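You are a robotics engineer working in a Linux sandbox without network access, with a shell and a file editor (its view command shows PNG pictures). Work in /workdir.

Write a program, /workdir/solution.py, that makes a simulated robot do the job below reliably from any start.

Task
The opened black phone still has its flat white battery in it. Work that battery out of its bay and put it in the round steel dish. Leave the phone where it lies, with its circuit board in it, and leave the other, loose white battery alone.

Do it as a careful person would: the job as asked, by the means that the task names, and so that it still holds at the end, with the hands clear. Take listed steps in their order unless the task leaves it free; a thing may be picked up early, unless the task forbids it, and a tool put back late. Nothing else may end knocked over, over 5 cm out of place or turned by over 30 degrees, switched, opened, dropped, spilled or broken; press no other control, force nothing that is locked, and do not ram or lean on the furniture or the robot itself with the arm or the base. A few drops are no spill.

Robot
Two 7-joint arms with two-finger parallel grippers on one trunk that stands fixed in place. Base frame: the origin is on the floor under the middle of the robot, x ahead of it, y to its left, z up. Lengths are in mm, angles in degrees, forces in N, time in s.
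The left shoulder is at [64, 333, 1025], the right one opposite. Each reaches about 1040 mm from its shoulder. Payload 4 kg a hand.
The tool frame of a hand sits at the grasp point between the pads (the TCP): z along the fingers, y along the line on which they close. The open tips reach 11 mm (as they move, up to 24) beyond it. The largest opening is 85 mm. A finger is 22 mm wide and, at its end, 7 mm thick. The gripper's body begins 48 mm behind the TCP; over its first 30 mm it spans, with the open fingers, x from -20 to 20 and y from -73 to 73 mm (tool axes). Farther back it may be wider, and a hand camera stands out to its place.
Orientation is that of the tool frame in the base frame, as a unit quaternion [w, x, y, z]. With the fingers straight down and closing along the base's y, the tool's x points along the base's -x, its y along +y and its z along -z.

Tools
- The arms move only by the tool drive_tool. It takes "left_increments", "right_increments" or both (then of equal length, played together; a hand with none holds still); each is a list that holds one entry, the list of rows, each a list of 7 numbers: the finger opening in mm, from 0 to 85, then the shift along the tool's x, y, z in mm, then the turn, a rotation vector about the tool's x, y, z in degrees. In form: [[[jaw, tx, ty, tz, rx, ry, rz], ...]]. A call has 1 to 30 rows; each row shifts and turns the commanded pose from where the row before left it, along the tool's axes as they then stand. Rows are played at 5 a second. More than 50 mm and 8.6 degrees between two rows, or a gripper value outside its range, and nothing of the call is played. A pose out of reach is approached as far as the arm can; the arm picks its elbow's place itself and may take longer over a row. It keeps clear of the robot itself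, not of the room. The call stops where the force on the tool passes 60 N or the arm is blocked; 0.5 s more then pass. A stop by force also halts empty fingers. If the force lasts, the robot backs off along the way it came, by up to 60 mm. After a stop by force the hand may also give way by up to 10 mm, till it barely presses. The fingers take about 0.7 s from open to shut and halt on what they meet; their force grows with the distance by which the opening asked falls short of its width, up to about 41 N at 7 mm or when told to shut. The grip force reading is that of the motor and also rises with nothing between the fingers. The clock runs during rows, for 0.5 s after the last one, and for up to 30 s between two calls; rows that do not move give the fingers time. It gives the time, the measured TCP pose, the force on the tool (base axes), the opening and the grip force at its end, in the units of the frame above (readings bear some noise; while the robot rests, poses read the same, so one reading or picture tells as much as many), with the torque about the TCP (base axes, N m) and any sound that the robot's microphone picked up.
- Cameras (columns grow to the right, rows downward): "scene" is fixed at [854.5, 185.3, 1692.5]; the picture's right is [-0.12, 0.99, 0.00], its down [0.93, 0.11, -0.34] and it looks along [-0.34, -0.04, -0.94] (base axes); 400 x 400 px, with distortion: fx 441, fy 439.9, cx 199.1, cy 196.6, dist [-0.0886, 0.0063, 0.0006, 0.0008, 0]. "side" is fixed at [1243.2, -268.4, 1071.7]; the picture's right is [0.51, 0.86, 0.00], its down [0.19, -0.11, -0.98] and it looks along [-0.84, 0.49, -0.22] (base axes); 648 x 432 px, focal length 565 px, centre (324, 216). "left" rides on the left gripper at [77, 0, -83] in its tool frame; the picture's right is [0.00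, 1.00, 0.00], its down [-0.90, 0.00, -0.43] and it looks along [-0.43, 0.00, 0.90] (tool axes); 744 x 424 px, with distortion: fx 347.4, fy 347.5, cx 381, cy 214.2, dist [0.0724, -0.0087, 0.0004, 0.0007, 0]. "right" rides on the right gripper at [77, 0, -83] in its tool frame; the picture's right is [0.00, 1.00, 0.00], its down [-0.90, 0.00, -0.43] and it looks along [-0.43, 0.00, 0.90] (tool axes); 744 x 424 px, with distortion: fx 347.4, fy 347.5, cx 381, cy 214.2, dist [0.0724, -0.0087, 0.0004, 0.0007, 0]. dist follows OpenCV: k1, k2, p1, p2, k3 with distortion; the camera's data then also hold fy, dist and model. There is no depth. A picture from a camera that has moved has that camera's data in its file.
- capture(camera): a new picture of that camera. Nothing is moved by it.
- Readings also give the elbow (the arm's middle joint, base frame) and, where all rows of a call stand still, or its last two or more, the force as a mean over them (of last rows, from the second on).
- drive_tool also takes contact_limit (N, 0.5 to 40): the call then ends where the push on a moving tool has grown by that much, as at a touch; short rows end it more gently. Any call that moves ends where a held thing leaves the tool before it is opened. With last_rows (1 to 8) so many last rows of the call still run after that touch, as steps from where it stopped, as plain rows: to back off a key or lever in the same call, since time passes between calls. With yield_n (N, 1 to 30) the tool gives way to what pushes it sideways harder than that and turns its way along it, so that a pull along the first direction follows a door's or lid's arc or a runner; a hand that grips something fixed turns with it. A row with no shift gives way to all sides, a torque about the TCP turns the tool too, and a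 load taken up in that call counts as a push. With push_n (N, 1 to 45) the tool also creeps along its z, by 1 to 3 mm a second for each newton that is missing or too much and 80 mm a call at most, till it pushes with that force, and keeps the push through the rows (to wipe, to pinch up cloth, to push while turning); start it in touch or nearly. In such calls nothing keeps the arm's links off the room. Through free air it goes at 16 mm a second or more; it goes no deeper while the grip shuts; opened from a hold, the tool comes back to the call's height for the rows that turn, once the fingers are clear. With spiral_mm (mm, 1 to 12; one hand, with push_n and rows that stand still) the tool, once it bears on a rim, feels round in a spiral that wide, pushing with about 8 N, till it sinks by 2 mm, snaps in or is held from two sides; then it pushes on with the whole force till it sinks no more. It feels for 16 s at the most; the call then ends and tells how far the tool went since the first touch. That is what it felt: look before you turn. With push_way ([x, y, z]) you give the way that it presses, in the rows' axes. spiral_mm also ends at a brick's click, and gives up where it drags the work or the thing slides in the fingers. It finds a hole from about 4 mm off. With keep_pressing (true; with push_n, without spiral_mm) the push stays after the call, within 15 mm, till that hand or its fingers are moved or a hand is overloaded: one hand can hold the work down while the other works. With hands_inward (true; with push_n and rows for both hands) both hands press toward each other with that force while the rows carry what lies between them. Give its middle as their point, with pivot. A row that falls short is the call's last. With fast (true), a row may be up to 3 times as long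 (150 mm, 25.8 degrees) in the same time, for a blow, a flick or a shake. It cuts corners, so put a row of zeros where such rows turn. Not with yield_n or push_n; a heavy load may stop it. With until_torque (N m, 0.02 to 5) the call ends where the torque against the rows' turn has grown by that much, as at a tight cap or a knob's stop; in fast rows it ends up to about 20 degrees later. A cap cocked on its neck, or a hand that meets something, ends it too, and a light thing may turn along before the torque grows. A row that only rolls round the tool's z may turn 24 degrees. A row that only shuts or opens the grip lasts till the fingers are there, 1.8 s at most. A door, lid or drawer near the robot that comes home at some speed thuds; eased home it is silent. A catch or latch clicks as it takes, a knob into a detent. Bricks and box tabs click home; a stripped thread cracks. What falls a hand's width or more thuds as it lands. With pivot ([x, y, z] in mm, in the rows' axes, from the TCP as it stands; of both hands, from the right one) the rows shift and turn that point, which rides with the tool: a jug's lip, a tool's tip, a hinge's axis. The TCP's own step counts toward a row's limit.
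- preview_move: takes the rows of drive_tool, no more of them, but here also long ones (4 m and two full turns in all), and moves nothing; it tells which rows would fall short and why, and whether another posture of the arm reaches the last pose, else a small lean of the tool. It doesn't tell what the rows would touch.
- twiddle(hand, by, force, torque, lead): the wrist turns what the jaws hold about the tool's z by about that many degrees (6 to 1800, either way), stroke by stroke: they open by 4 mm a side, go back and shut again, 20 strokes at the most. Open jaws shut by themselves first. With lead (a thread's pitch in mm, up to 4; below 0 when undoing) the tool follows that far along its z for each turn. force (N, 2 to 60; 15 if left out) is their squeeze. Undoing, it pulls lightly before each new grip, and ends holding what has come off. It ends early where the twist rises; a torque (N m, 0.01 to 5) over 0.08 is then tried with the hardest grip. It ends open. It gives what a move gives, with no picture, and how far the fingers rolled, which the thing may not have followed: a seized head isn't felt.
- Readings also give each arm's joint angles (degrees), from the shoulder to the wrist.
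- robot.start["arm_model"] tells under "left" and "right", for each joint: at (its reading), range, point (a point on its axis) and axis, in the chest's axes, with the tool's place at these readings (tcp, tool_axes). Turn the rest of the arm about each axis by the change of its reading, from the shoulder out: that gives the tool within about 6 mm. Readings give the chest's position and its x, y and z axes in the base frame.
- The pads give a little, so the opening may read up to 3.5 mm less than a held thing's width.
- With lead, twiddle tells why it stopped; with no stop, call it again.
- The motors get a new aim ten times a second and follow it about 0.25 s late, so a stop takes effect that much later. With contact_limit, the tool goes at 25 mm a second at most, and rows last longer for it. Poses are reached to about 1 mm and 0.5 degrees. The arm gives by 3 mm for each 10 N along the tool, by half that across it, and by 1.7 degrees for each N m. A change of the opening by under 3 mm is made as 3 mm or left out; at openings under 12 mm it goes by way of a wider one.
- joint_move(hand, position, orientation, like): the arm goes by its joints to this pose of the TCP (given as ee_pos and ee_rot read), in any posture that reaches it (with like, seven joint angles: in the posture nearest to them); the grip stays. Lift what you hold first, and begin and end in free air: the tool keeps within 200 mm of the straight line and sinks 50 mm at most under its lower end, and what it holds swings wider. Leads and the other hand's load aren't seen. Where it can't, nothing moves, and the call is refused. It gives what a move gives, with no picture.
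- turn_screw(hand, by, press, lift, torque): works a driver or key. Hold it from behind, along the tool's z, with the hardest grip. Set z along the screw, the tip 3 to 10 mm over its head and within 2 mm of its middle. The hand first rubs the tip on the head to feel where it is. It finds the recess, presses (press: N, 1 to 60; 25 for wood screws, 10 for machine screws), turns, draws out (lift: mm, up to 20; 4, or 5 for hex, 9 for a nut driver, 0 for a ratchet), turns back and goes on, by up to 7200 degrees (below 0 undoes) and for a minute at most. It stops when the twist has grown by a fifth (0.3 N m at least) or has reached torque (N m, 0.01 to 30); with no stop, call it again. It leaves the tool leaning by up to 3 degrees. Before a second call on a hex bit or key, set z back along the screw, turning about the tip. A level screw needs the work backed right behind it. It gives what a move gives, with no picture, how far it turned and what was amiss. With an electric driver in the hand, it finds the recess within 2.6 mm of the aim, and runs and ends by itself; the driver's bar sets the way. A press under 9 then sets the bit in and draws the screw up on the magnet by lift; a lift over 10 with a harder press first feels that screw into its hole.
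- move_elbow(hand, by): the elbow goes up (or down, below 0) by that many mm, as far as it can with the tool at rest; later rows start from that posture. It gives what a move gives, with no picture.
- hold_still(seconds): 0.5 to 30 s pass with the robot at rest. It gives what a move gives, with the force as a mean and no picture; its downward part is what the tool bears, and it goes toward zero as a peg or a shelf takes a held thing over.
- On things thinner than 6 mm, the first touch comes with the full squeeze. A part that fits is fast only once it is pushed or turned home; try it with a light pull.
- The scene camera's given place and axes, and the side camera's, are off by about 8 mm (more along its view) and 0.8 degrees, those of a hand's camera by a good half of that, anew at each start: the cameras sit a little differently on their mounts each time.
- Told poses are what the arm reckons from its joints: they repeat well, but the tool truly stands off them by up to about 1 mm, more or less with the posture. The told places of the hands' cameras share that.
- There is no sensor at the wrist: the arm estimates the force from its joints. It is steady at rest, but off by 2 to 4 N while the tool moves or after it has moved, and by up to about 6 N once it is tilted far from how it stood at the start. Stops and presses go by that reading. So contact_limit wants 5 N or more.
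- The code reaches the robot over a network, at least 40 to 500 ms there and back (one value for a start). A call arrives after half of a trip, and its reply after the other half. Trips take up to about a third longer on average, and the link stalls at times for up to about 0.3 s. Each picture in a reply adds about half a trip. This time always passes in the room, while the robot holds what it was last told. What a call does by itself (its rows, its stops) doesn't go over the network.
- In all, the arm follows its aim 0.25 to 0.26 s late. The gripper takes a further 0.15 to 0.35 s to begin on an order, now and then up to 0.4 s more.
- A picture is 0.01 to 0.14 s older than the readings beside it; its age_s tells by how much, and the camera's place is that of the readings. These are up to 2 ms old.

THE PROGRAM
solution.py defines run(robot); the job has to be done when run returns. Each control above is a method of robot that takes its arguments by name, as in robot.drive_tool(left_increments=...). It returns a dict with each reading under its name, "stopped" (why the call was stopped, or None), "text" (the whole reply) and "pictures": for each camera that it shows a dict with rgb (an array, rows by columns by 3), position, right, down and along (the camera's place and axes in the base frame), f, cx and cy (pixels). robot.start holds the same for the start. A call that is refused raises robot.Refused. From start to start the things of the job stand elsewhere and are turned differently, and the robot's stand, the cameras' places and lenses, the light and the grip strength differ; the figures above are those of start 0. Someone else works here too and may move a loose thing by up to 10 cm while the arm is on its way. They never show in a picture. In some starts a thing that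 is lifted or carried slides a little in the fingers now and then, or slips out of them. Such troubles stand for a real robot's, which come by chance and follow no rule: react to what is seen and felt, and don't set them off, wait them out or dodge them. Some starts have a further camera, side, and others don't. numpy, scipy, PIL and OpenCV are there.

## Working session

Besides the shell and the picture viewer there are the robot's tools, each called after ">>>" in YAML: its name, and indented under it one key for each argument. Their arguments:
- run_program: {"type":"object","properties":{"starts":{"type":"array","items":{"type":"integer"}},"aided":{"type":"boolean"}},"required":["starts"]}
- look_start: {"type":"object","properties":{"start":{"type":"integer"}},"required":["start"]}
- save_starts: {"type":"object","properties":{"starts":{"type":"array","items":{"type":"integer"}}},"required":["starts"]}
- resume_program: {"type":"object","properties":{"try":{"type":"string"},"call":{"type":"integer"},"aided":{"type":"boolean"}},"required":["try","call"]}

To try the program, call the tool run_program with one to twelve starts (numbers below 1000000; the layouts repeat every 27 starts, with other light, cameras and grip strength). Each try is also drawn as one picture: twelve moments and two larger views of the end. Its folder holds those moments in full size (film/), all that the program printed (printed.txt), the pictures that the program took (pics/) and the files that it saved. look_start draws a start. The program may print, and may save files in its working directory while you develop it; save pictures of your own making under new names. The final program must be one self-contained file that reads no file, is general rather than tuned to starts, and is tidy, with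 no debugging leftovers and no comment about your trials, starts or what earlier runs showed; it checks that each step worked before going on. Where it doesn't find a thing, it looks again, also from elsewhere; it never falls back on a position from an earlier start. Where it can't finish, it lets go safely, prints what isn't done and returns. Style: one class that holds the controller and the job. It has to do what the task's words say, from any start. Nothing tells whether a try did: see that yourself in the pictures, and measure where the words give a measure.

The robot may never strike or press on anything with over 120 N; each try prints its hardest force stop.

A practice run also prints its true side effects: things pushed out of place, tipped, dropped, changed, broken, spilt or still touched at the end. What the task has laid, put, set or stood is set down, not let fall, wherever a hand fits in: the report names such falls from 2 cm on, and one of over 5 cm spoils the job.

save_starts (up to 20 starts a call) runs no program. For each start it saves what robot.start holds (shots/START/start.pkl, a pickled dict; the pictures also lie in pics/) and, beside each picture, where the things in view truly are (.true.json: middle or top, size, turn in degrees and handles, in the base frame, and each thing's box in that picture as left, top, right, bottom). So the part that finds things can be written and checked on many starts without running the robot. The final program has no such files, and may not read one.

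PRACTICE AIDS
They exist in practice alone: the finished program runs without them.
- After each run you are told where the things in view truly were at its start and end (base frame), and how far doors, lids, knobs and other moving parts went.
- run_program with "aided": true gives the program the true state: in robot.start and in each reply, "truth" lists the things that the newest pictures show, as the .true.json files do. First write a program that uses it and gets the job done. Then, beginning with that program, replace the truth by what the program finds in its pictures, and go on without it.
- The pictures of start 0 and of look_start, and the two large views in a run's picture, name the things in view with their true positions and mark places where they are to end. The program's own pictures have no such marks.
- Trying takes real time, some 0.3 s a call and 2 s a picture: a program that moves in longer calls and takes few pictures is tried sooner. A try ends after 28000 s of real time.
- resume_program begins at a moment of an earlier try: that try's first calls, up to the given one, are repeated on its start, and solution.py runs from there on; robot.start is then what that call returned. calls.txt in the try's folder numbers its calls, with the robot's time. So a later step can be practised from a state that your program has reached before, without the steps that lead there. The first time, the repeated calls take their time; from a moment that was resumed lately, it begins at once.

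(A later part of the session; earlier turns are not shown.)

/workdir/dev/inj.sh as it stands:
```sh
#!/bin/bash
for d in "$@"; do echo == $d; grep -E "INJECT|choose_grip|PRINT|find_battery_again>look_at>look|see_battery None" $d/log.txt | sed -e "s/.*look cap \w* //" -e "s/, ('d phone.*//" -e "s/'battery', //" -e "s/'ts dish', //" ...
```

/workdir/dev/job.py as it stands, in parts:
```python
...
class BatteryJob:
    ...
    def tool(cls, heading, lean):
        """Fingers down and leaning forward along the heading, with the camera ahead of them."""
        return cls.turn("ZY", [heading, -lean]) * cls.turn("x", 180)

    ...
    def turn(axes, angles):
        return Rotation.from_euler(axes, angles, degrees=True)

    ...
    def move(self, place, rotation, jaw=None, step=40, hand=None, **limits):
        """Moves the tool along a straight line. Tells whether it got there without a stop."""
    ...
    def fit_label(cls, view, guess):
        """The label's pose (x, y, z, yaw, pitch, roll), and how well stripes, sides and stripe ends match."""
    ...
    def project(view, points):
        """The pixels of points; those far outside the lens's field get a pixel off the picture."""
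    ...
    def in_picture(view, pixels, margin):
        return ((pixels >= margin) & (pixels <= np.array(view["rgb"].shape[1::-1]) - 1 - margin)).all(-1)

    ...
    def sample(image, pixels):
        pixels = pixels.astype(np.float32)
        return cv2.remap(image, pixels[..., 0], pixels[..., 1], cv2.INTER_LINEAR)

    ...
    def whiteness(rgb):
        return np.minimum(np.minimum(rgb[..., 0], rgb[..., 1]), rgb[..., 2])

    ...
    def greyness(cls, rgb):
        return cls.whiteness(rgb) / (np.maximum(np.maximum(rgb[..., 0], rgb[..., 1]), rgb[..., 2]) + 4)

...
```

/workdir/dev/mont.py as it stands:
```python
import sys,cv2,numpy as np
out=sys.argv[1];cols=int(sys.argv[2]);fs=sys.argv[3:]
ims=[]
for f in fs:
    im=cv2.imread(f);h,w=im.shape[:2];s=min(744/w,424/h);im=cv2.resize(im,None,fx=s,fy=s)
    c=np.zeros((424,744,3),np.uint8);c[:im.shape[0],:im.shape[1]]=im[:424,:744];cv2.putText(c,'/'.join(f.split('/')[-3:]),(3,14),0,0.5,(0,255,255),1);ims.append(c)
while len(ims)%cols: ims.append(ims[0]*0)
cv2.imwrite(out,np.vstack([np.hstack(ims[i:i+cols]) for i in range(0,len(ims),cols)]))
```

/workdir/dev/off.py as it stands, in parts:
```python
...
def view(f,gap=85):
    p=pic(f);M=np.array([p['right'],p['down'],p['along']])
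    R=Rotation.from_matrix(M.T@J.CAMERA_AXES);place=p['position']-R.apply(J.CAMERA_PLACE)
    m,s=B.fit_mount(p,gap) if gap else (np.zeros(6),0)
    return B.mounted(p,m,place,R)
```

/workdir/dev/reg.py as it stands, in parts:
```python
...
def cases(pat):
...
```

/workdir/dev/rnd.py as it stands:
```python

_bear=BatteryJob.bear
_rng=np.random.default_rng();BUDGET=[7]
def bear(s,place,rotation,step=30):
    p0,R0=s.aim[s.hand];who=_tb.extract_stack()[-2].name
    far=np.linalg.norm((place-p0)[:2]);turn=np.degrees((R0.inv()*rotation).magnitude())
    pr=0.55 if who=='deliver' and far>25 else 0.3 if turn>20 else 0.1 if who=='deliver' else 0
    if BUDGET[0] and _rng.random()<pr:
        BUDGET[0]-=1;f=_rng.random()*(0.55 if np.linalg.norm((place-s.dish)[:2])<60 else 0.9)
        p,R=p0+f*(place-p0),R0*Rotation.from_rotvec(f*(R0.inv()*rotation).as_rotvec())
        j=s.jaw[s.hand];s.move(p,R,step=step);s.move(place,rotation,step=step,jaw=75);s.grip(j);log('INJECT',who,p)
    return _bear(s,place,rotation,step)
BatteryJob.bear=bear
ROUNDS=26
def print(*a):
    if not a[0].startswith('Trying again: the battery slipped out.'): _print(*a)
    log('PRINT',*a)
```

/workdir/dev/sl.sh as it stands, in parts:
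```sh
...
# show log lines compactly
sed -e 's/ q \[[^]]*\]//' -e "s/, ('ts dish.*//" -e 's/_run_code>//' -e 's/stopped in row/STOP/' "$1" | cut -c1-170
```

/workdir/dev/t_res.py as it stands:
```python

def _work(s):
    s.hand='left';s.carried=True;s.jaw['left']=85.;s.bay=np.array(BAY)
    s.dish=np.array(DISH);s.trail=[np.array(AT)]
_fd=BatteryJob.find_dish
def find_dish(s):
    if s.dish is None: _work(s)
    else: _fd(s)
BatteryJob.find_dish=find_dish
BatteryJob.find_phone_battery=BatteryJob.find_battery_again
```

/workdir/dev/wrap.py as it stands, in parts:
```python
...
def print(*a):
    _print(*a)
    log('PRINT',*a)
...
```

```bash
cd /workdir && grep -E "PRINT|cap " runs/041_start37/log.txt | sed -e "s/('ts dish', [^)]*)//" -e 's/\.0\b//g' -e 's/_run_code>//' | cut -c1-150; cat dev/job.py dev/wrap.py dev/t_res.py > solution.py; echo "BAY,DISH,AT=[673.,-110,769],[642.,233,802],[659.,68,769]" >> solution.py
```

```text
2 find_battery_again>look_at>look cap left [('battery', [683, 306, 789], 90, 36), , ('d phone', [673, 116, 765], -92, 0)]
5 lay_flat>take>look cap left [('battery', [683, 306, 789], 90, 36), , ('d phone', [673, 116, 765], -92, 0)]
16 find_battery_again>look_at>look cap left [('battery', [684, 268, 766], 90, 4), , ('d phone', [673, 116, 765], -92, 0)]
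18 lies_in_dish>look cap left [('battery', [684, 268, 766], 90, 4), , ('d phone', [673, 116, 765], -92, 0)]
21 deliver>take>look cap left [('battery', [684, 268, 766], 90, 4), , ('d phone', [673, 116, 765], -92, 0)]
29 deliver>look cap left [('battery', [690, 399, 818], 89, 3), , ('d phone', [673, 116, 765], -92, 0)]
35 find_battery_again>look_at>look cap left [('battery', [691, 399, 776], 89, 0), , ('d phone', [673, 116, 765], -92, 0)]
37 lies_in_dish>look cap left [('battery', [691, 399, 776], 89, 0), , ('d phone', [673, 116, 765], -92, 0)]
PRINT The battery lies in the dish.
```

>>> resume_program:
  try: "040_start32"
  call: 73
  aided: true

```text
start 32: the program ran to its end; ended at 167 s after 23 calls; force stops 0; side effects: none; picture: runs/042_start32/film.png
truly, at the start (base frame, mm): phone battery middle [673.0, -110.0, 767.0], turned -92.0 degrees; steel parts dish middle [642.0, 233.0, 781.0], turned 36.0 degrees; sprung arm of the tweezers middle [656.0, -241.0, 767.0], turned to 4.2 degrees (shut 4.0, open 0.0); steel tweezers middle [657.0, -239.0, 763.0], turned 52.0 degrees; opened phone middle [673.0, -97.0, 765.0], turned -92.0 degrees; main board middle [675.0, -42.0, 766.0], turned -92.0 degrees
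truly, at the end (base frame, mm): phone battery middle [642.0, 235.0, 776.0], turned -85.0 degrees; steel parts dish middle [642.0, 233.0, 781.0], turned 36.0 degrees; steel tweezers middle [657.0, -239.0, 763.0], turned 52.0 degrees; sprung arm of the tweezers middle [656.0, -241.0, 767.0], turned to 4.2 degrees (shut 4.0, open 0.0); pry tool middle [726.0, -234.0, 763.0], turned -126.0 degrees; back cover middle [761.0, -340.0, 761.0], turned -180.0 degrees; inner frame middle [765.0, -337.0, 766.0], turned 179.0 degrees; camera gasket middle [682.0, 49.0, 763.0], turned -58.0 degrees; swollen battery middle [625.0, -649.0, 764.0], turned -82.0 degrees
truly, parts that move: sprung arm of the tweezers turns from 4 (shut) to 0 (open) degrees: 4.2 at the start, 4.2 to 4.2 on the way, 4.2 at the end; screwdriver swivel cap turns from 0 (shut) to 360 (open) degrees: -0 at the start, -0 to -0 on the way, -0 at the end
The battery lies in the dish.
```

```bash
cd /workdir && python - <<'E'
import sys;sys.path.insert(0,'dev')
import numpy as np,job
from job import *
B=job.BatteryJob
class R:
    def drive_tool(s,left_increments):
        for r in left_increments[0]:
            s.p=s.p+s.R.apply(r[1:4]);s.R=s.R*Rotation.from_rotvec(r[4:],degrees=True);s.h.append(s.R.as_euler('ZYX',degrees=True))
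        x,y,z,w=s.R.as_quat();return dict(stopped=None,text='',left_ee_pos=s.p,left_ee_rot=[w,x,y,z])
for a,b in(((-93,20),(95,20)),((100,44),(-100,25)),((-80,20),(90,40)),((179,0),(-179,0))):
    r=R();r.p=np.zeros(3);r.R=B.tool(*a);r.h=[]
    j=B.__new__(B);j.robot=r;j.hand='left';j.jaw={'left':70};j.aim={'left':(r.p,r.R)}
    j.move(np.array([10.,100,0]),B.tool(*b));h=np.array(r.h)
    print(a,b,r.p.round(2),h[len(h)//2].round(),h[-1].round(1))
E
cat dev/job.py dev/wrap.py dev/rnd.py > solution.py
```

```text
(-93, 20) (95, 20) [ 10. 100.   0.] [  9. -20. 180.] [ 95. -20. 180.]
(100, 44) (-100, 25) [ 10. 100.  -0.] [ -19.  -32. -167.] [-100.  -25.  180.]
(-80, 20) (90, 40) [ 10. 100.  -0.] [   7.  -31. -169.] [  90.  -40. -180.]
(179, 0) (-179, 0) [ 10. 100.   0.] [-179.    0. -180.] [-179.    0. -180.]
```

>>> run_program:
  starts: [59,64,47,48,49,50,51,52,53,28,36,86]
  aided: true

```text
start 59: the program ran to its end; ended at 212 s after 117 calls; force stops 0; side effects: none; picture: runs/043_start59/film.png
truly, at the start (base frame, mm): phone battery middle [673.0, -110.0, 767.0], turned -92.0 degrees; steel parts dish middle [642.0, 233.0, 781.0], turned 36.0 degrees; sprung arm of the tweezers middle [656.0, -241.0, 767.0], turned to 4.2 degrees (shut 4.0, open 0.0); steel tweezers middle [657.0, -239.0, 763.0], turned 52.0 degrees; opened phone middle [673.0, -97.0, 765.0], turned -92.0 degrees; pry tool middle [726.0, -234.0, 763.0], turned -126.0 degrees; main board middle [675.0, -42.0, 766.0], turned -92.0 degrees; repair mat middle [725.0, -119.0, 762.0], turned -90.0 degrees; screwdriver swivel cap middle [784.0, -269.0, 770.0], turned to -0.0 degrees (shut 0.0, open 360.0); cleaning brush middle [788.0, -177.0, 772.0], turned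 -118.0 degrees; precision screwdriver middle [814.0, -217.0, 770.0], turned -120.0 degrees; camera gasket middle [682.0, 49.0, 763.0], turned -58.0 degrees; back cover middle [761.0, -340.0, 761.0], turned -180.0 degrees; inner frame middle [765.0, -337.0, 766.0], turned 179.0 degrees; speaker cover middle [753.0, 6.0, 763.0], turned -104.0 degrees; fingerprint sensor middle [789.0, -25.0, 763.0], turned -94.0 degrees
truly, at the end (base frame, mm): phone battery middle [642.0, 236.0, 776.0], turned -91.0 degrees; steel parts dish middle [642.0, 233.0, 781.0], turned 36.0 degrees; steel tweezers middle [657.0, -239.0, 763.0], turned 52.0 degrees; sprung arm of the tweezers middle [656.0, -242.0, 767.0], turned to 4.2 degrees (shut 4.0, open 0.0); pry tool middle [726.0, -234.0, 763.0], turned -126.0 degrees; back cover middle [761.0, -340.0, 761.0], turned -180.0 degrees; inner frame middle [765.0, -337.0, 766.0], turned 179.0 degrees; swollen battery middle [625.0, -649.0, 764.0], turned -82.0 degrees; camera gasket middle [682.0, 49.0, 763.0], turned -58.0 degrees
truly, parts that move: sprung arm of the tweezers turns from 4 (shut) to 0 (open) degrees: 4.2 at the start, 4.2 to 4.2 on the way, 4.2 at the end; screwdriver swivel cap turns from 0 (shut) to 360 (open) degrees: -0 at the start, -0 to -0 on the way, -0 at the end
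The battery lies in the dish.

start 64: the program ran to its end; ended at 498 s after 262 calls; force stops 0; side effects: none; picture: runs/043_start64/film.png
truly, at the start (base frame, mm): phone battery middle [673.0, 102.0, 767.0], turned -92.0 degrees; steel parts dish middle [687.0, 401.0, 781.0], turned -130.0 degrees; sprung arm of the tweezers middle [656.0, -29.0, 767.0], turned to 4.2 degrees (shut 4.0, open 0.0); steel tweezers middle [658.0, -27.0, 763.0], turned 52.0 degrees; opened phone middle [673.0, 115.0, 765.0], turned -92.0 degrees; camera gasket middle [682.0, 261.0, 763.0], turned -58.0 degrees; main board middle [675.0, 170.0, 766.0], turned -92.0 degrees; pry tool middle [726.0, -22.0, 763.0], turned -126.0 degrees; repair mat middle [725.0, 93.0, 762.0], turned -90.0 degrees
truly, at the end (base frame, mm): phone battery middle [687.0, 400.0, 776.0], turned 81.0 degrees; steel parts dish middle [687.0, 401.0, 781.0], turned -130.0 degrees; camera gasket middle [682.0, 261.0, 763.0], turned -57.0 degrees; board screw middle [672.0, 173.0, 764.0], turned -92.0 degrees; main board middle [675.0, 171.0, 766.0], turned -92.0 degrees; opened phone middle [674.0, 115.0, 765.0], turned -92.0 degrees; speaker cover middle [753.0, 218.0, 763.0], turned -104.0 degrees; swollen battery middle [625.0, -649.0, 764.0], turned -82.0 degrees; repair mat middle [725.0, 93.0, 762.0], turned -90.0 degrees
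truly, parts that move: sprung arm of the tweezers turns from 4 (shut) to 0 (open) degrees: 4.2 at the start, 4.2 to 4.2 on the way, 4.2 at the end
The battery lies in the dish.

start 47: the program ran to its end; ended at 215 s after 106 calls; force stops 0; side effects: none; picture: runs/043_start47/film.png
truly, at the start (base frame, mm): phone battery middle [673.0, 48.0, 767.0], turned -92.0 degrees; steel parts dish middle [721.0, 367.0, 781.0], turned -53.0 degrees; camera gasket middle [682.0, 207.0, 763.0], turned -58.0 degrees; main board middle [675.0, 116.0, 766.0], turned -92.0 degrees; sprung arm of the tweezers middle [656.0, -83.0, 767.0], turned to 4.2 degrees (shut 4.0, open 0.0)
truly, at the end (base frame, mm): phone battery middle [724.0, 373.0, 776.0], turned 75.0 degrees; steel parts dish middle [721.0, 367.0, 781.0], turned -53.0 degrees; camera gasket middle [682.0, 207.0, 763.0], turned -58.0 degrees; main board middle [675.0, 116.0, 766.0], turned -92.0 degrees; opened phone middle [674.0, 61.0, 765.0], turned -92.0 degrees; speaker cover middle [753.0, 164.0, 763.0], turned -104.0 degrees; swollen battery middle [625.0, -649.0, 764.0], turned -82.0 degrees
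truly, parts that move: sprung arm of the tweezers turns from 4 (shut) to 0 (open) degrees: 4.2 at the start, 4.2 to 4.2 on the way, 4.2 at the end; screwdriver swivel cap turns from 0 (shut) to 360 (open) degrees: -0 at the start, -0 to -0 on the way, -0 at the end
The battery lies in the dish.

start 48: the program ran to its end; ended at 243 s after 103 calls; force stops 0; side effects: none; picture: runs/043_start48/film.png
truly, at the start (base frame, mm): phone battery middle [723.0, -86.0, 767.0], turned -92.0 degrees; steel parts dish middle [872.0, 205.0, 781.0], turned -85.0 degrees; sprung arm of the tweezers middle [706.0, -217.0, 767.0], turned to 4.2 degrees (shut 4.0, open 0.0); steel tweezers middle [708.0, -215.0, 763.0], turned 52.0 degrees
truly, at the end (base frame, mm): phone battery middle [842.0, 193.0, 776.0], turned -164.0 degrees; steel parts dish middle [839.0, 192.0, 781.0], turned -80.0 degrees; steel tweezers middle [708.0, -215.0, 763.0], turned 52.0 degrees; sprung arm of the tweezers middle [706.0, -217.0, 767.0], turned to 4.2 degrees (shut 4.0, open 0.0); swollen battery middle [675.0, -599.0, 764.0], turned -82.0 degrees
truly, parts that move: sprung arm of the tweezers turns from 4 (shut) to 0 (open) degrees: 4.2 at the start, 4.2 to 4.2 on the way, 4.2 at the end; screwdriver swivel cap turns from 0 (shut) to 360 (open) degrees: -0 at the start, -0 to -0 on the way, -0 at the end
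Trying again: the fingers did not get hold of the battery.
Trying again: the fingers did not get down behind the battery.
The battery lies in the dish.

start 49: the program ran to its end; ended at 445 s after 253 calls; force stops 0; side effects: none; picture: runs/043_start49/film.png
truly, at the start (base frame, mm): phone battery middle [652.0, -16.0, 767.0], turned -92.0 degrees; steel parts dish middle [667.0, 258.0, 781.0], turned 54.0 degrees; sprung arm of the tweezers middle [635.0, -147.0, 767.0], turned to 4.2 degrees (shut 4.0, open 0.0); steel tweezers middle [637.0, -145.0, 763.0], turned 52.0 degrees; opened phone middle [652.0, -3.0, 765.0], turned -92.0 degrees; pry tool middle [705.0, -140.0, 763.0], turned -126.0 degrees; main board middle [654.0, 52.0, 766.0], turned -92.0 degrees; repair mat middle [704.0, -25.0, 762.0], turned -90.0 degrees; screwdriver swivel cap middle [763.0, -175.0, 770.0], turned to -0.0 degrees (shut 0.0, open 360.0); back cover middle [740.0, -245.0, 761.0], turned -180.0 degrees; inner frame middle [744.0, -242.0, 766.0], turned 179.0 degrees; cleaning brush middle [767.0, -83.0, 772.0], turned -118.0 degrees; precision screwdriver middle [793.0, -123.0, 770.0], turned -120.0 degrees; camera gasket middle [661.0, 143.0, 763.0], turned -58.0 degrees
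truly, at the end (base frame, mm): phone battery middle [668.0, 257.0, 776.0], turned 89.0 degrees; steel parts dish middle [667.0, 258.0, 781.0], turned 54.0 degrees; camera gasket middle [661.0, 143.0, 763.0], turned -59.0 degrees; steel tweezers middle [637.0, -145.0, 763.0], turned 52.0 degrees; sprung arm of the tweezers middle [635.0, -148.0, 767.0], turned to 4.2 degrees (shut 4.0, open 0.0); board screw middle [648.0, 50.0, 764.0], turned -90.0 degrees; main board middle [651.0, 48.0, 766.0], turned -90.0 degrees; back cover middle [740.0, -245.0, 761.0], turned -180.0 degrees; inner frame middle [744.0, -242.0, 766.0], turned 179.0 degrees; speaker cover middle [732.0, 100.0, 763.0], turned -104.0 degrees
truly, parts that move: sprung arm of the tweezers turns from 4 (shut) to 0 (open) degrees: 4.2 at the start, 4.2 to 4.2 on the way, 4.2 at the end; screwdriver swivel cap turns from 0 (shut) to 360 (open) degrees: -0 at the start, -0 to -0 on the way, -0 at the end
The battery lies in the dish.

start 50: the program ran to its end; ended at 191 s after 113 calls; force stops 0; side effects: none; picture: runs/043_start50/film.png
truly, at the start (base frame, mm): phone battery middle [638.0, -16.0, 767.0], turned -92.0 degrees; steel parts dish middle [749.0, 381.0, 781.0], turned 97.0 degrees; sprung arm of the tweezers middle [621.0, -147.0, 767.0], turned to 4.2 degrees (shut 4.0, open 0.0); steel tweezers middle [623.0, -145.0, 763.0], turned 52.0 degrees; opened phone middle [638.0, -3.0, 765.0], turned -92.0 degrees; main board middle [640.0, 53.0, 766.0], turned -92.0 degrees; pry tool middle [691.0, -140.0, 763.0], turned -126.0 degrees; repair mat middle [690.0, -25.0, 762.0], turned -90.0 degrees; camera gasket middle [647.0, 143.0, 763.0], turned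 -58.0 degrees; screwdriver swivel cap middle [749.0, -175.0, 770.0], turned to -0.0 degrees (shut 0.0, open 360.0); cleaning brush middle [753.0, -83.0, 772.0], turned -117.0 degrees; back cover middle [726.0, -245.0, 761.0], turned -179.0 degrees; inner frame middle [730.0, -242.0, 766.0], turned 179.0 degrees; precision screwdriver middle [779.0, -122.0, 770.0], turned -120.0 degrees; speaker cover middle [718.0, 100.0, 763.0], turned -104.0 degrees
truly, at the end (base frame, mm): phone battery middle [750.0, 379.0, 776.0], turned 72.0 degrees; steel parts dish middle [749.0, 381.0, 781.0], turned 98.0 degrees; camera gasket middle [647.0, 143.0, 763.0], turned -58.0 degrees; steel tweezers middle [623.0, -145.0, 763.0], turned 52.0 degrees; sprung arm of the tweezers middle [621.0, -147.0, 767.0], turned to 4.2 degrees (shut 4.0, open 0.0); main board middle [640.0, 53.0, 766.0], turned -92.0 degrees; back cover middle [726.0, -245.0, 761.0], turned -180.0 degrees; inner frame middle [730.0, -242.0, 766.0], turned 179.0 degrees; speaker cover middle [718.0, 100.0, 763.0], turned -104.0 degrees; opened phone middle [638.0, -3.0, 765.0], turned -92.0 degrees; pry tool middle [691.0, -140.0, 763.0], turned -126.0 degrees
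truly, parts that move: sprung arm of the tweezers turns from 4 (shut) to 0 (open) degrees: 4.2 at the start, 4.2 to 4.2 on the way, 4.2 at the end; screwdriver swivel cap turns from 0 (shut) to 360 (open) degrees: -0 at the start, -0 to -0 on the way, -0 at the end
The battery lies in the dish.

start 51: the program ran to its end; ended at 159 s after 94 calls; force stops 0; side effects: none; picture: runs/043_start51/film.png
truly, at the start (base frame, mm): phone battery middle [723.0, 32.0, 767.0], turned -92.0 degrees; steel parts dish middle [755.0, 391.0, 781.0], turned -157.0 degrees; sprung arm of the tweezers middle [706.0, -99.0, 767.0], turned to 4.2 degrees (shut 4.0, open 0.0); steel tweezers middle [708.0, -97.0, 763.0], turned 52.0 degrees; opened phone middle [723.0, 45.0, 765.0], turned -92.0 degrees; pry tool middle [776.0, -92.0, 763.0], turned -126.0 degrees; main board middle [725.0, 100.0, 766.0], turned -92.0 degrees; camera gasket middle [732.0, 191.0, 763.0], turned -58.0 degrees; repair mat middle [775.0, 23.0, 762.0], turned -90.0 degrees
truly, at the end (base frame, mm): phone battery middle [755.0, 389.0, 776.0], turned 86.0 degrees; steel parts dish middle [755.0, 391.0, 781.0], turned -157.0 degrees; camera gasket middle [731.0, 191.0, 763.0], turned -58.0 degrees; main board middle [725.0, 100.0, 766.0], turned -92.0 degrees
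truly, parts that move: sprung arm of the tweezers turns from 4 (shut) to 0 (open) degrees: 4.2 at the start, 4.2 to 4.2 on the way, 4.2 at the end
The battery lies in the dish.

start 52: the program ran to its end; ended at 381 s after 218 calls; force stops 0; side effects: none; picture: runs/043_start52/film.png
truly, at the start (base frame, mm): phone battery middle [673.0, -183.0, 767.0], turned -92.0 degrees; steel parts dish middle [941.0, 60.0, 781.0], turned 92.0 degrees; sprung arm of the tweezers middle [656.0, -314.0, 767.0], turned to 4.2 degrees (shut 4.0, open 0.0); opened phone middle [673.0, -170.0, 765.0], turned -92.0 degrees; steel tweezers middle [657.0, -312.0, 763.0], turned 52.0 degrees; main board middle [675.0, -115.0, 766.0], turned -92.0 degrees; camera gasket middle [682.0, -24.0, 763.0], turned -58.0 degrees; repair mat middle [725.0, -192.0, 762.0], turned -90.0 degrees; pry tool middle [726.0, -307.0, 763.0], turned -126.0 degrees; cleaning brush middle [788.0, -250.0, 772.0], turned -118.0 degrees; speaker cover middle [753.0, -67.0, 763.0], turned -104.0 degrees; screwdriver swivel cap middle [784.0, -342.0, 770.0], turned to -0.0 degrees (shut 0.0, open 360.0); fingerprint sensor middle [789.0, -98.0, 763.0], turned -94.0 degrees; precision screwdriver middle [814.0, -290.0, 770.0], turned -120.0 degrees; inner frame middle [765.0, -409.0, 766.0], turned 179.0 degrees; back cover middle [761.0, -412.0, 761.0], turned -180.0 degrees
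truly, at the end (base frame, mm): phone battery middle [944.0, 60.0, 776.0], turned 165.0 degrees; steel parts dish middle [941.0, 60.0, 781.0], turned 92.0 degrees; sprung arm of the tweezers middle [656.0, -314.0, 767.0], turned to 4.2 degrees (shut 4.0, open 0.0); steel tweezers middle [657.0, -312.0, 763.0], turned 52.0 degrees; pry tool middle [726.0, -307.0, 763.0], turned -126.0 degrees; opened phone middle [673.0, -170.0, 765.0], turned -92.0 degrees; back cover middle [761.0, -412.0, 761.0], turned -180.0 degrees; inner frame middle [765.0, -409.0, 766.0], turned 179.0 degrees; swollen battery middle [625.0, -649.0, 764.0], turned -82.0 degrees; screwdriver swivel cap middle [784.0, -342.0, 770.0], turned to -0.0 degrees (shut 0.0, open 360.0)
truly, parts that move: sprung arm of the tweezers turns from 4 (shut) to 0 (open) degrees: 4.2 at the start, 4.2 to 4.2 on the way, 4.2 at the end; screwdriver swivel cap turns from 0 (shut) to 360 (open) degrees: -0 at the start, -0 to -0 on the way, -0 at the end
The battery lies in the dish.

start 53: the program ran to its end; ended at 181 s after 95 calls; force stops 0; side effects: none; picture: runs/043_start53/film.png
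truly, at the start (base frame, mm): phone battery middle [723.0, 71.0, 767.0], turned -92.0 degrees; steel parts dish middle [748.0, 427.0, 781.0], turned -83.0 degrees; sprung arm of the tweezers middle [706.0, -60.0, 767.0], turned to 4.2 degrees (shut 4.0, open 0.0); steel tweezers middle [708.0, -58.0, 763.0], turned 52.0 degrees; opened phone middle [723.0, 84.0, 765.0], turned -92.0 degrees; pry tool middle [776.0, -53.0, 763.0], turned -126.0 degrees; camera gasket middle [732.0, 230.0, 763.0], turned -58.0 degrees; main board middle [725.0, 139.0, 766.0], turned -92.0 degrees; repair mat middle [775.0, 62.0, 762.0], turned -90.0 degrees
truly, at the end (base frame, mm): phone battery middle [748.0, 425.0, 776.0], turned 84.0 degrees; steel parts dish middle [748.0, 427.0, 781.0], turned -83.0 degrees; camera gasket middle [730.0, 223.0, 763.0], turned -61.0 degrees; main board middle [725.0, 139.0, 766.0], turned -92.0 degrees; opened phone middle [723.0, 84.0, 765.0], turned -92.0 degrees
truly, parts that move: sprung arm of the tweezers turns from 4 (shut) to 0 (open) degrees: 4.2 at the start, 4.2 to 4.2 on the way, 4.2 at the end; screwdriver swivel cap turns from 0 (shut) to 360 (open) degrees: -0 at the start, -0 to -0 on the way, -0 at the end
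The battery lies in the dish.

start 28: the program ran to its end; ended at 334 s after 172 calls; force stops 0; side effects: none; picture: runs/043_start28/film.png
truly, at the start (base frame, mm): phone battery middle [723.0, 59.0, 767.0], turned -92.0 degrees; steel parts dish middle [710.0, 423.0, 781.0], turned 104.0 degrees; swollen battery middle [675.0, -649.0, 764.0], turned -82.0 degrees; camera gasket middle [732.0, 218.0, 763.0], turned -58.0 degrees; glued back cover middle [675.0, -800.0, 768.0], turned -86.0 degrees; customer phone middle [675.0, -800.0, 764.0], turned -86.0 degrees
truly, at the end (base frame, mm): phone battery middle [711.0, 423.0, 776.0], turned 79.0 degrees; steel parts dish middle [710.0, 423.0, 781.0], turned 104.0 degrees; camera gasket middle [731.0, 218.0, 763.0], turned -58.0 degrees; main board middle [725.0, 127.0, 766.0], turned -92.0 degrees
truly, parts that move: sprung arm of the tweezers turns from 4 (shut) to 0 (open) degrees: 4.2 at the start, 4.2 to 4.2 on the way, 4.2 at the end; screwdriver swivel cap turns from 0 (shut) to 360 (open) degrees: -0 at the start, -0 to -0 on the way, -0 at the end
The battery lies in the dish.

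start 36: the program ran to its end; ended at 108 s after 58 calls; force stops 0; side effects: phone battery was let fall 3 cm into its place; picture: runs/043_start36/film.png
truly, at the start (base frame, mm): phone battery middle [723.0, -132.0, 767.0], turned -92.0 degrees; steel parts dish middle [646.0, 257.0, 781.0], turned 91.0 degrees; swollen battery middle [675.0, -599.0, 764.0], turned -82.0 degrees
truly, at the end (base frame, mm): phone battery middle [654.0, 258.0, 776.0], turned -78.0 degrees; steel parts dish middle [646.0, 257.0, 781.0], turned 91.0 degrees; steel tweezers middle [707.0, -261.0, 763.0], turned 52.0 degrees; sprung arm of the tweezers middle [706.0, -263.0, 767.0], turned to 4.2 degrees (shut 4.0, open 0.0); swollen battery middle [675.0, -599.0, 764.0], turned -82.0 degrees
truly, parts that move: sprung arm of the tweezers turns from 4 (shut) to 0 (open) degrees: 4.2 at the start, 4.2 to 4.2 on the way, 4.2 at the end; screwdriver swivel cap turns from 0 (shut) to 360 (open) degrees: -0 at the start, -0 to -0 on the way, -0 at the end
The battery lies in the dish.

start 86: the program ran to its end; ended at 120 s after 63 calls; force stops 0; side effects: none; picture: runs/043_start86/film.png
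truly, at the start (base frame, mm): phone battery middle [673.0, -110.0, 767.0], turned -92.0 degrees; steel parts dish middle [642.0, 233.0, 781.0], turned 36.0 degrees; camera gasket middle [682.0, 49.0, 763.0], turned -58.0 degrees; opened phone middle [673.0, -97.0, 765.0], turned -92.0 degrees; sprung arm of the tweezers middle [656.0, -241.0, 767.0], turned to 4.2 degrees (shut 4.0, open 0.0); main board middle [675.0, -41.0, 766.0], turned -92.0 degrees; steel tweezers middle [658.0, -239.0, 763.0], turned 52.0 degrees; speaker cover middle [753.0, 6.0, 763.0], turned -104.0 degrees; repair mat middle [725.0, -119.0, 762.0], turned -90.0 degrees; pry tool middle [726.0, -234.0, 763.0], turned -126.0 degrees
truly, at the end (base frame, mm): phone battery middle [643.0, 236.0, 776.0], turned -85.0 degrees; steel parts dish middle [642.0, 233.0, 781.0], turned 36.0 degrees; steel tweezers middle [658.0, -239.0, 763.0], turned 52.0 degrees; sprung arm of the tweezers middle [656.0, -241.0, 767.0], turned to 4.2 degrees (shut 4.0, open 0.0); pry tool middle [726.0, -234.0, 763.0], turned -126.0 degrees; back cover middle [761.0, -340.0, 761.0], turned -179.0 degrees; inner frame middle [765.0, -337.0, 766.0], turned 179.0 degrees; camera gasket middle [682.0, 49.0, 763.0], turned -58.0 degrees; swollen battery middle [625.0, -649.0, 764.0], turned -82.0 degrees
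truly, parts that move: sprung arm of the tweezers turns from 4 (shut) to 0 (open) degrees: 4.2 at the start, 4.2 to 4.2 on the way, 4.2 at the end; screwdriver swivel cap turns from 0 (shut) to 360 (open) degrees: -0 at the start, -0 to -0 on the way, -0 at the end
The battery lies in the dish.
```

```bash
cd /workdir && for d in runs/043*; do echo "${d#runs/} inj $(grep -c INJECT $d/log.txt) slips $(grep -c 'slipped out' $d/log.txt) rounds $(grep -c 'take>grip' $d/log.txt) push $(grep -c 'push_clear>feel' $d/log.txt) flat $(grep -c 'lay_flat>feel' $d/log.txt) none $(grep -c 'see_battery None' $d/log.txt) reach $(grep -c 'out of reach' $d/log.txt) elbow $(grep " l t " $d/log.txt | grep -o "'elbow', [-0-9]*" | cut -d' ' -f2 | sort -n | tail -1)"; done; grep -l "leant\|hardest press" runs/043*/log.txt; dev/inj.sh runs/043_start48; grep -A12 "did not get hold" runs/043_start48/log.txt | grep "push\|see_b" | sed -e 's/ q \[[^]]*\]//' | cut -c1-150;  grep -B8 "did not get hold" runs/043_start48/log.txt | sed -e 's/ q \[[^]]*\]//' | cut -c1-150
```

```text
043_start28 inj 7 slips 7 rounds 9 push 0 flat 1 none 3 reach 0 elbow 370
043_start36 inj 1 slips 2 rounds 3 push 0 flat 0 none 0 reach 0 elbow 342
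043_start47 inj 4 slips 5 rounds 6 push 0 flat 2 none 0 reach 0 elbow 349
043_start48 inj 2 slips 1 rounds 5 push 2 flat 0 none 8 reach 0 elbow 352
043_start49 inj 7 slips 12 rounds 16 push 0 flat 2 none 2 reach 0 elbow 409
043_start50 inj 4 slips 4 rounds 6 push 0 flat 0 none 2 reach 0 elbow 348
043_start51 inj 4 slips 4 rounds 5 push 0 flat 0 none 0 reach 0 elbow 357
043_start52 inj 7 slips 10 rounds 13 push 0 flat 2 none 3 reach 0 elbow 332
043_start53 inj 2 slips 2 rounds 5 push 0 flat 1 none 1 reach 0 elbow 368
043_start59 inj 2 slips 5 rounds 7 push 0 flat 0 none 0 reach 0 elbow 341
043_start64 inj 7 slips 12 rounds 16 push 0 flat 2 none 2 reach 0 elbow 358
043_start86 inj 1 slips 1 rounds 3 push 0 flat 0 none 0 reach 0 elbow 342
== runs/043_start48
      choose_grip (18, 0)
INJECT turn_in_place [724.1 -87.  795.5]
[([724, -88, 769], -160, 0), ([872, 205, 781], -85, 0)
      choose_grip (22, 0)
INJECT deliver [745.7 164.3 834.4]
[([763, 173, 762], -166, 0), ([872, 205, 781], -85, 0)
      see_battery None
      choose_grip (24, 18)
      see_battery None
PRINT Trying again: the fingers did not get hold of the battery.
[([763, 173, 762], -166, 0), ([872, 205, 781], -85, 0)
      see_battery None
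[([763, 173, 762], -166, 0), ([872, 205, 781], -85, 0)
      see_battery None
[([763, 173, 762], -166, 0), ([872, 205, 781], -85, 0)
      see_battery None
[([763, 173, 762], -166, 0), ([872, 205, 781], -85, 0)]
      see_battery None
[([763, 173, 762], -166, 0), ([872, 205, 781], -85, 0)
      see_battery None
[([763, 173, 762], -166, 0), ([872, 205, 781], -85, 0)]
      see_battery None
[([763, 173, 762], -166, 0), ([872, 205, 781], -85, 0)
PRINT Trying again: the fingers did not get down behind the battery.
[([742, 164, 762], -167, 0), ([838, 192, 781], -81, 0)
      choose_grip (20, 0)
[([842, 193, 776], -164, 0), ([839, 192, 781], -80, 0)
PRINT The battery lies in the dish.
max elbow y: 352
      see_battery None
      see_battery None
49 _run_code>deliver>take l t 100.5 [788.2, 300.2, 823.3] F [-0.6, 1.2, 0.7] gap 71.2 0.1  
50 deliver>take>look cap left [('battery', [763.0, 173.0, 762.0], -166.0, 0), ('ts dish', [872.0, 205.0, 781.0], -85.0, 0), ('d phone', [723.0, -73.0,
      see_battery None
51 _run_code>deliver>take l t 102.8 [798.1, 302.6, 804.3] F [-1.1, 0.7, 1.7] gap 71.2 0.1  
52 deliver>take>feel_down l t 104.3 [797.5, 302.1, 792.8] F [-1.3, 0.7, 3.4] gap 71.2 0.1  
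53 _run_code>deliver>take l t 105.3 [797.8, 302.1, 795.2] F [0.0, -0.3, 0.6] gap 71.2 0.1  
54 deliver>take>grip l t 106.7 [797.8, 302.1, 795.2] F [0.0, -0.4, 0.5] gap 55.2 0.0  
55 deliver>take>grip l t 108.0 [797.8, 302.1, 795.2] F [0.0, -0.3, 0.5] gap 35.2 0.1  
PRINT Trying again: the fingers did not get hold of the battery.
```

```bash
cd /workdir && sed -n '/INJECT deliver/,/did not get down behind/p' runs/043_start48/log.txt | sed -e 's/ q \[[^]]*\]//' -e "s/, ('ts dish.*//" -e 's/_run_code>//' | grep -v "look_at l\|fit_rim" | cut -c1-140; ls runs/043_start48/pics | grep png | tr '\n' ' '
```

```text
INJECT deliver [745.7 164.3 834.4]
42 deliver>bear>bear l t 83.2 [874.1, 204.2, 835.2] F [-0.8, -0.3, 0.5] gap 55.2 0.1  
PRINT Trying again: the battery slipped out.
43 let_go>release>grip l t 84.5 [874.1, 204.2, 835.2] F [-0.8, -0.3, 0.5] gap 71.2 0.1  
45 find_battery_again>look_at>look cap left [('battery', [763.0, 173.0, 762.0], -166.0, 0)
      see_battery (array([814.4, 305.5, 780.5]), array([ 11. , -11.3,   0.2]), False)
46 _run_module_as_main>lies_in_dish l t 97.1 [782.4, 307.8, 893.8] F [-0.4, -0.9, 0.1] gap 85.1 0.0  
47 lies_in_dish>look cap left [('battery', [763.0, 173.0, 762.0], -166.0, 0)
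      see_battery None
      plan_crossing (np.float64(-41.81341955035742), array([766. , 298.2, 802.3]), 24)
      choose_grip (24, 18)
48 deliver>take l t 99.4 [788.0, 300.7, 853.1] F [-0.7, 1.8, 0.9] gap 71.2 0.1  
49 deliver>take l t 100.5 [788.2, 300.2, 823.3] F [-0.6, 1.2, 0.7] gap 71.2 0.1  
50 deliver>take>look cap left [('battery', [763.0, 173.0, 762.0], -166.0, 0)
      see_battery None
51 deliver>take l t 102.8 [798.1, 302.6, 804.3] F [-1.1, 0.7, 1.7] gap 71.2 0.1  
52 deliver>take>feel_down l t 104.3 [797.5, 302.1, 792.8] F [-1.3, 0.7, 3.4] gap 71.2 0.1  
53 deliver>take l t 105.3 [797.8, 302.1, 795.2] F [0.0, -0.3, 0.6] gap 71.2 0.1  
54 deliver>take>grip l t 106.7 [797.8, 302.1, 795.2] F [0.0, -0.4, 0.5] gap 55.2 0.0  
55 deliver>take>grip l t 108.0 [797.8, 302.1, 795.2] F [0.0, -0.3, 0.5] gap 35.2 0.1  
PRINT Trying again: the fingers did not get hold of the battery.
56 let_go>release>grip l t 109.4 [797.8, 302.1, 795.3] F [0.0, -0.4, 0.5] gap 71.2 0.0  
57 let_go>release l t 110.8 [780.9, 298.9, 836.1] F [1.4, 0.1, -0.8] gap 71.2 0.1  
59 find_battery_again>look_at>look cap left [('battery', [763.0, 173.0, 762.0], -166.0, 0)
      see_battery None
61 find_battery_again>look_at>look cap left [('battery', [763.0, 173.0, 762.0], -166.0, 0)
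      see_battery None
63 find_battery_again>look_at>look cap left [('battery', [763.0, 173.0, 762.0], -166.0, 0)
      see_battery None
65 find_battery_again>look_at>look cap left [('battery', [763.0, 173.0, 762.0], -166.0, 0)
      see_battery None
67 find_battery_again>look_at>look cap left [('battery', [763.0, 173.0, 762.0], -166.0, 0)
      see_battery None
69 find_battery_again>look_at>look cap left [('battery', [763.0, 173.0, 762.0], -166.0, 0)
      see_battery None
71 find_battery_again>look_at>look cap left [('battery', [763.0, 173.0, 762.0], -166.0, 0)
      see_battery (array([760.7, 171.5, 764.6]), array([14.2,  0. , -1. ]), False)
72 _run_module_as_main>lies_in_dish l t 193.3 [728.4, 178.9, 877.4] F [-0.2, 1.3, 1.3] gap 85.1 0.1  
73 lies_in_dish>look cap left [('battery', [763.0, 173.0, 762.0], -166.0, 0)
      see_battery (array([761.4, 171.5, 766. ]), array([14.1, -0.1, -0.9]), False)
74 _run_module_as_main>push_clear l t 196.6 [808.4, 183.6, 835.5] F [-1.8, -0.4, 1.5] gap 14.4 0.2  
75 push_clear>feel_down l t 199.8 [809.5, 184.6, 804.1] F [1.0, 2.2, 3.3] gap 14.4 0.0 stopped in row 13 (left hand): the force on the tool 
76 push_clear>feel_down l t 201.6 [806.5, 183.0, 793.8] F [-0.3, -1.0, 5.6] gap 14.4 0.0 stopped in row 6 (left hand): the force on the tool
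PRINT Trying again: the fingers did not get down behind the battery.
000_left.png 000_right.png 000_scene.png 000_side.png 001_scene.png 006_left.png 007_scene.png 012_right.png 016_right.png 033_right.png 040_left.png 056_left.png 059_left.png 062_left.png 073_left.png 076_left.png 079_left.png 082_left.png 085_left.png 088_left.png 091_left.png 093_left.png 101_left.png 103_left.png 107_left.png 116_left.png 122_left.png 125_left.png 
```

```bash
cd /workdir && python dev/mont.py view/m48.png 2 runs/043_start48/pics/056_left.png runs/043_start48/pics/059_left.png runs/043_start48/pics/062_left.png runs/043_start48/pics/093_left.png; python -c "
from PIL import Image;im=Image.open('/workdir/view/m48.png');im.resize((1240,707)).save('/workdir/view/m48.png')"; cat dev/off.py; cat dev/reg.py
```

```text
import sys,json,glob,importlib.util,numpy as np,cv2
from PIL import Image
from scipy.spatial.transform import Rotation
np.set_printoptions(suppress=True,precision=2,linewidth=200)
sp=importlib.util.spec_from_file_location('job','/workdir/dev/job.py');J=importlib.util.module_from_spec(sp);sp.loader.exec_module(J)
B=J.BatteryJob
def pic(f):
    d=json.load(open(f[:-4]+'.json'));d={k:(np.array(v) if isinstance(v,list) else v) for k,v in d.items()}
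    d['rgb']=np.array(Image.open(f).convert('RGB'));return d
def view(f,gap=85):
    p=pic(f);M=np.array([p['right'],p['down'],p['along']])
    R=Rotation.from_matrix(M.T@J.CAMERA_AXES);place=p['position']-R.apply(J.CAMERA_PLACE)
    m,s=B.fit_mount(p,gap) if gap else (np.zeros(6),0)
    return B.mounted(p,m,place,R)
import sys,re,pickle,os;sys.path.insert(0,'/workdir/dev')
from off import *
from multiprocessing import Pool
cv2.setNumThreads(1)
def cases(pat):
    out=[]
    for d in sorted(glob.glob(pat)):
        if not os.path.exists(d+'/log.txt'): continue
        pics=[f for f in sorted(glob.glob(d+'/pics/*.png')) if not os.path.basename(f).startswith('000')]
        gap={'l':85,'r':85};k=0;seen={}
        for l in open(d+'/log.txt'):
            m=re.match(r'\d+ \S+ ([lr]) t .* gap ([\d.]+)',l)
            if m: gap[m[1]]=float(m[2])
            m=re.match(r'\d+ (\S+) cap (\w+)',l)
            if m:
                f=pics[k];k+=1
                t=re.search(r"\('battery', \[([^]]*)\], ([-\d.]+), (\d+)",l)
                if m[2] in('left','right') and t and gap[m[2][0]]>65 and 'find_dish' not in m[1]:
                    key=(m[1],t[1],m[2]);seen[key]=seen.get(key,0)+1
                    if seen[key]<2: out.append((f,gap[m[2][0]],np.array(eval(t[1]))+[0,0,2.5],float(t[2]),m[1]))
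    return out
def one(c):
    f,g,p,y,who=c;v=view(f,g);rs=np.random.RandomState(1)
    calls=[0];of=B.fit_label
    res=[]
    for dz in(0,6,-6):
        cand=B.scan(v,p+[5,-5,dz],40 if 'take' in who else 140,1.0,B.rate_label)
        rank=next((i for i,(q,_) in enumerate(cand) if np.linalg.norm((q-p)[:2])<7),-1)
        class Q(B): scan=staticmethod(lambda *a:cand)
        b=B.see_battery(Q,v,[(p+[5,-5,dz],J.LEVEL,0)])
        res.append((rank,None if b is None else round(float(np.linalg.norm(b.centre-p)),1)))
    return f,who[-25:],p,res
if __name__=='__main__':
    C=sum([cases(a) for a in sys.argv[1:]],[])
    with Pool(2) as P: R=P.map(one,C)
    bad=[r for r in R if any(k!=0 or e is None or e>4.5 for k,e in r[3])]
    print(len(R),'cases',len(bad),'odd')
    for r in bad: print(*r)
```

View /workdir/view/m48.png

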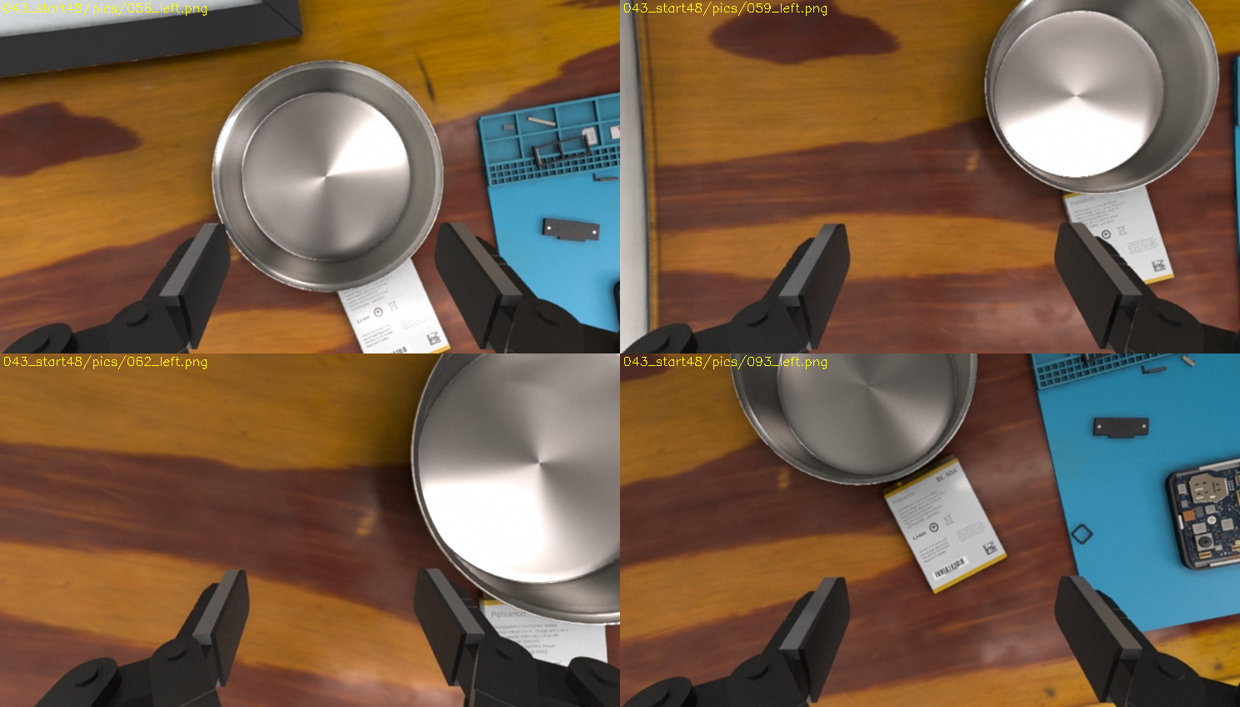

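```bash
cd /workdir && cat > dev/inner.py <<'E'
import sys;sys.path.insert(0,'/workdir/dev')
from reg import *
def stat(v,pose):
    patch=np.mgrid[-36:36:13j,-28:28:11j,0:1].reshape(3,-1).T
    px=B.project(v,pose[:3]+B.turn('ZYX',pose[3:]).apply(patch));px=px[B.in_picture(v,px,1)]
    rgb=B.sample(v['rgb'].astype(np.float32),px[None])[0];w=B.whiteness(rgb);g=B.greyness(rgb)
    return np.median(w),np.median(g),np.mean((g>0.5)&(w>0.6*np.percentile(w,80)))
def two(c):
    f,g,p,y,who=c;v=view(f,g)
    pose,sup=B.fit_label(v,np.r_[p+[0,0,0],y,0,0])
    if np.linalg.norm(pose[:3]-p)>5 or min(sup[0],max(sup[1:]))<0.45: return None
    return (*stat(v,pose),sum(sup),f)
if __name__=='__main__':
    v=view('runs/043_start48/pics/056_left.png');pose,sup=B.fit_label(v,np.array([814.4,305.5,780.5,11,-11.3,.2]));print('false',pose,sup,stat(v,pose))
    C=sum([cases(a) for a in ['runs/03[024]*','runs/04[03]*']],[])
    with Pool(2) as P: R=[r for r in P.map(two,C) if r]
    A=np.array([r[:4] for r in R]);print(len(C),len(R));print(np.percentile(A,[0,1,5,50,100],axis=0))
    for i in np.argsort(A[:,2])[:4]: print(R[i])
E
time python dev/inner.py
```

```text
false [815.53 304.99 780.44  11.31 -11.48   0.13] [np.float64(0.5206775845221754), np.float64(0.013153033155315326), np.float64(0.5268993233734707)] (np.float32(46.43164), np.float32(0.8082615), np.float64(0.5594405594405595))
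482 418
[[124.59   0.86   0.66   1.22]
 [138.08   0.86   0.86   1.65]
 [144.9    0.88   0.97   2.  ]
 [180.2    0.94   0.99   2.57]
 [250.81   0.97   1.     2.99]]
(np.float32(155.3125), np.float32(0.95265985), np.float64(0.6573426573426573), np.float64(1.3385096446088718), 'runs/043_start50/pics/069_left.png')
(np.float32(197.42188), np.float32(0.899857), np.float64(0.7412587412587412), np.float64(1.4974156159440777), 'runs/043_start64/pics/215_left.png')
(np.float32(161.22559), np.float32(0.9253458), np.float64(0.8461538461538461), np.float64(1.5822423822987899), 'runs/040_start37/pics/228_left.png')
(np.float32(183.1914), np.float32(0.97245336), np.float64(0.8601398601398601), np.float64(1.8657301631781573), 'runs/043_start48/pics/101_left.png')
real	1m34.464s
user	2m48.165s
sys	0m13.185s
```

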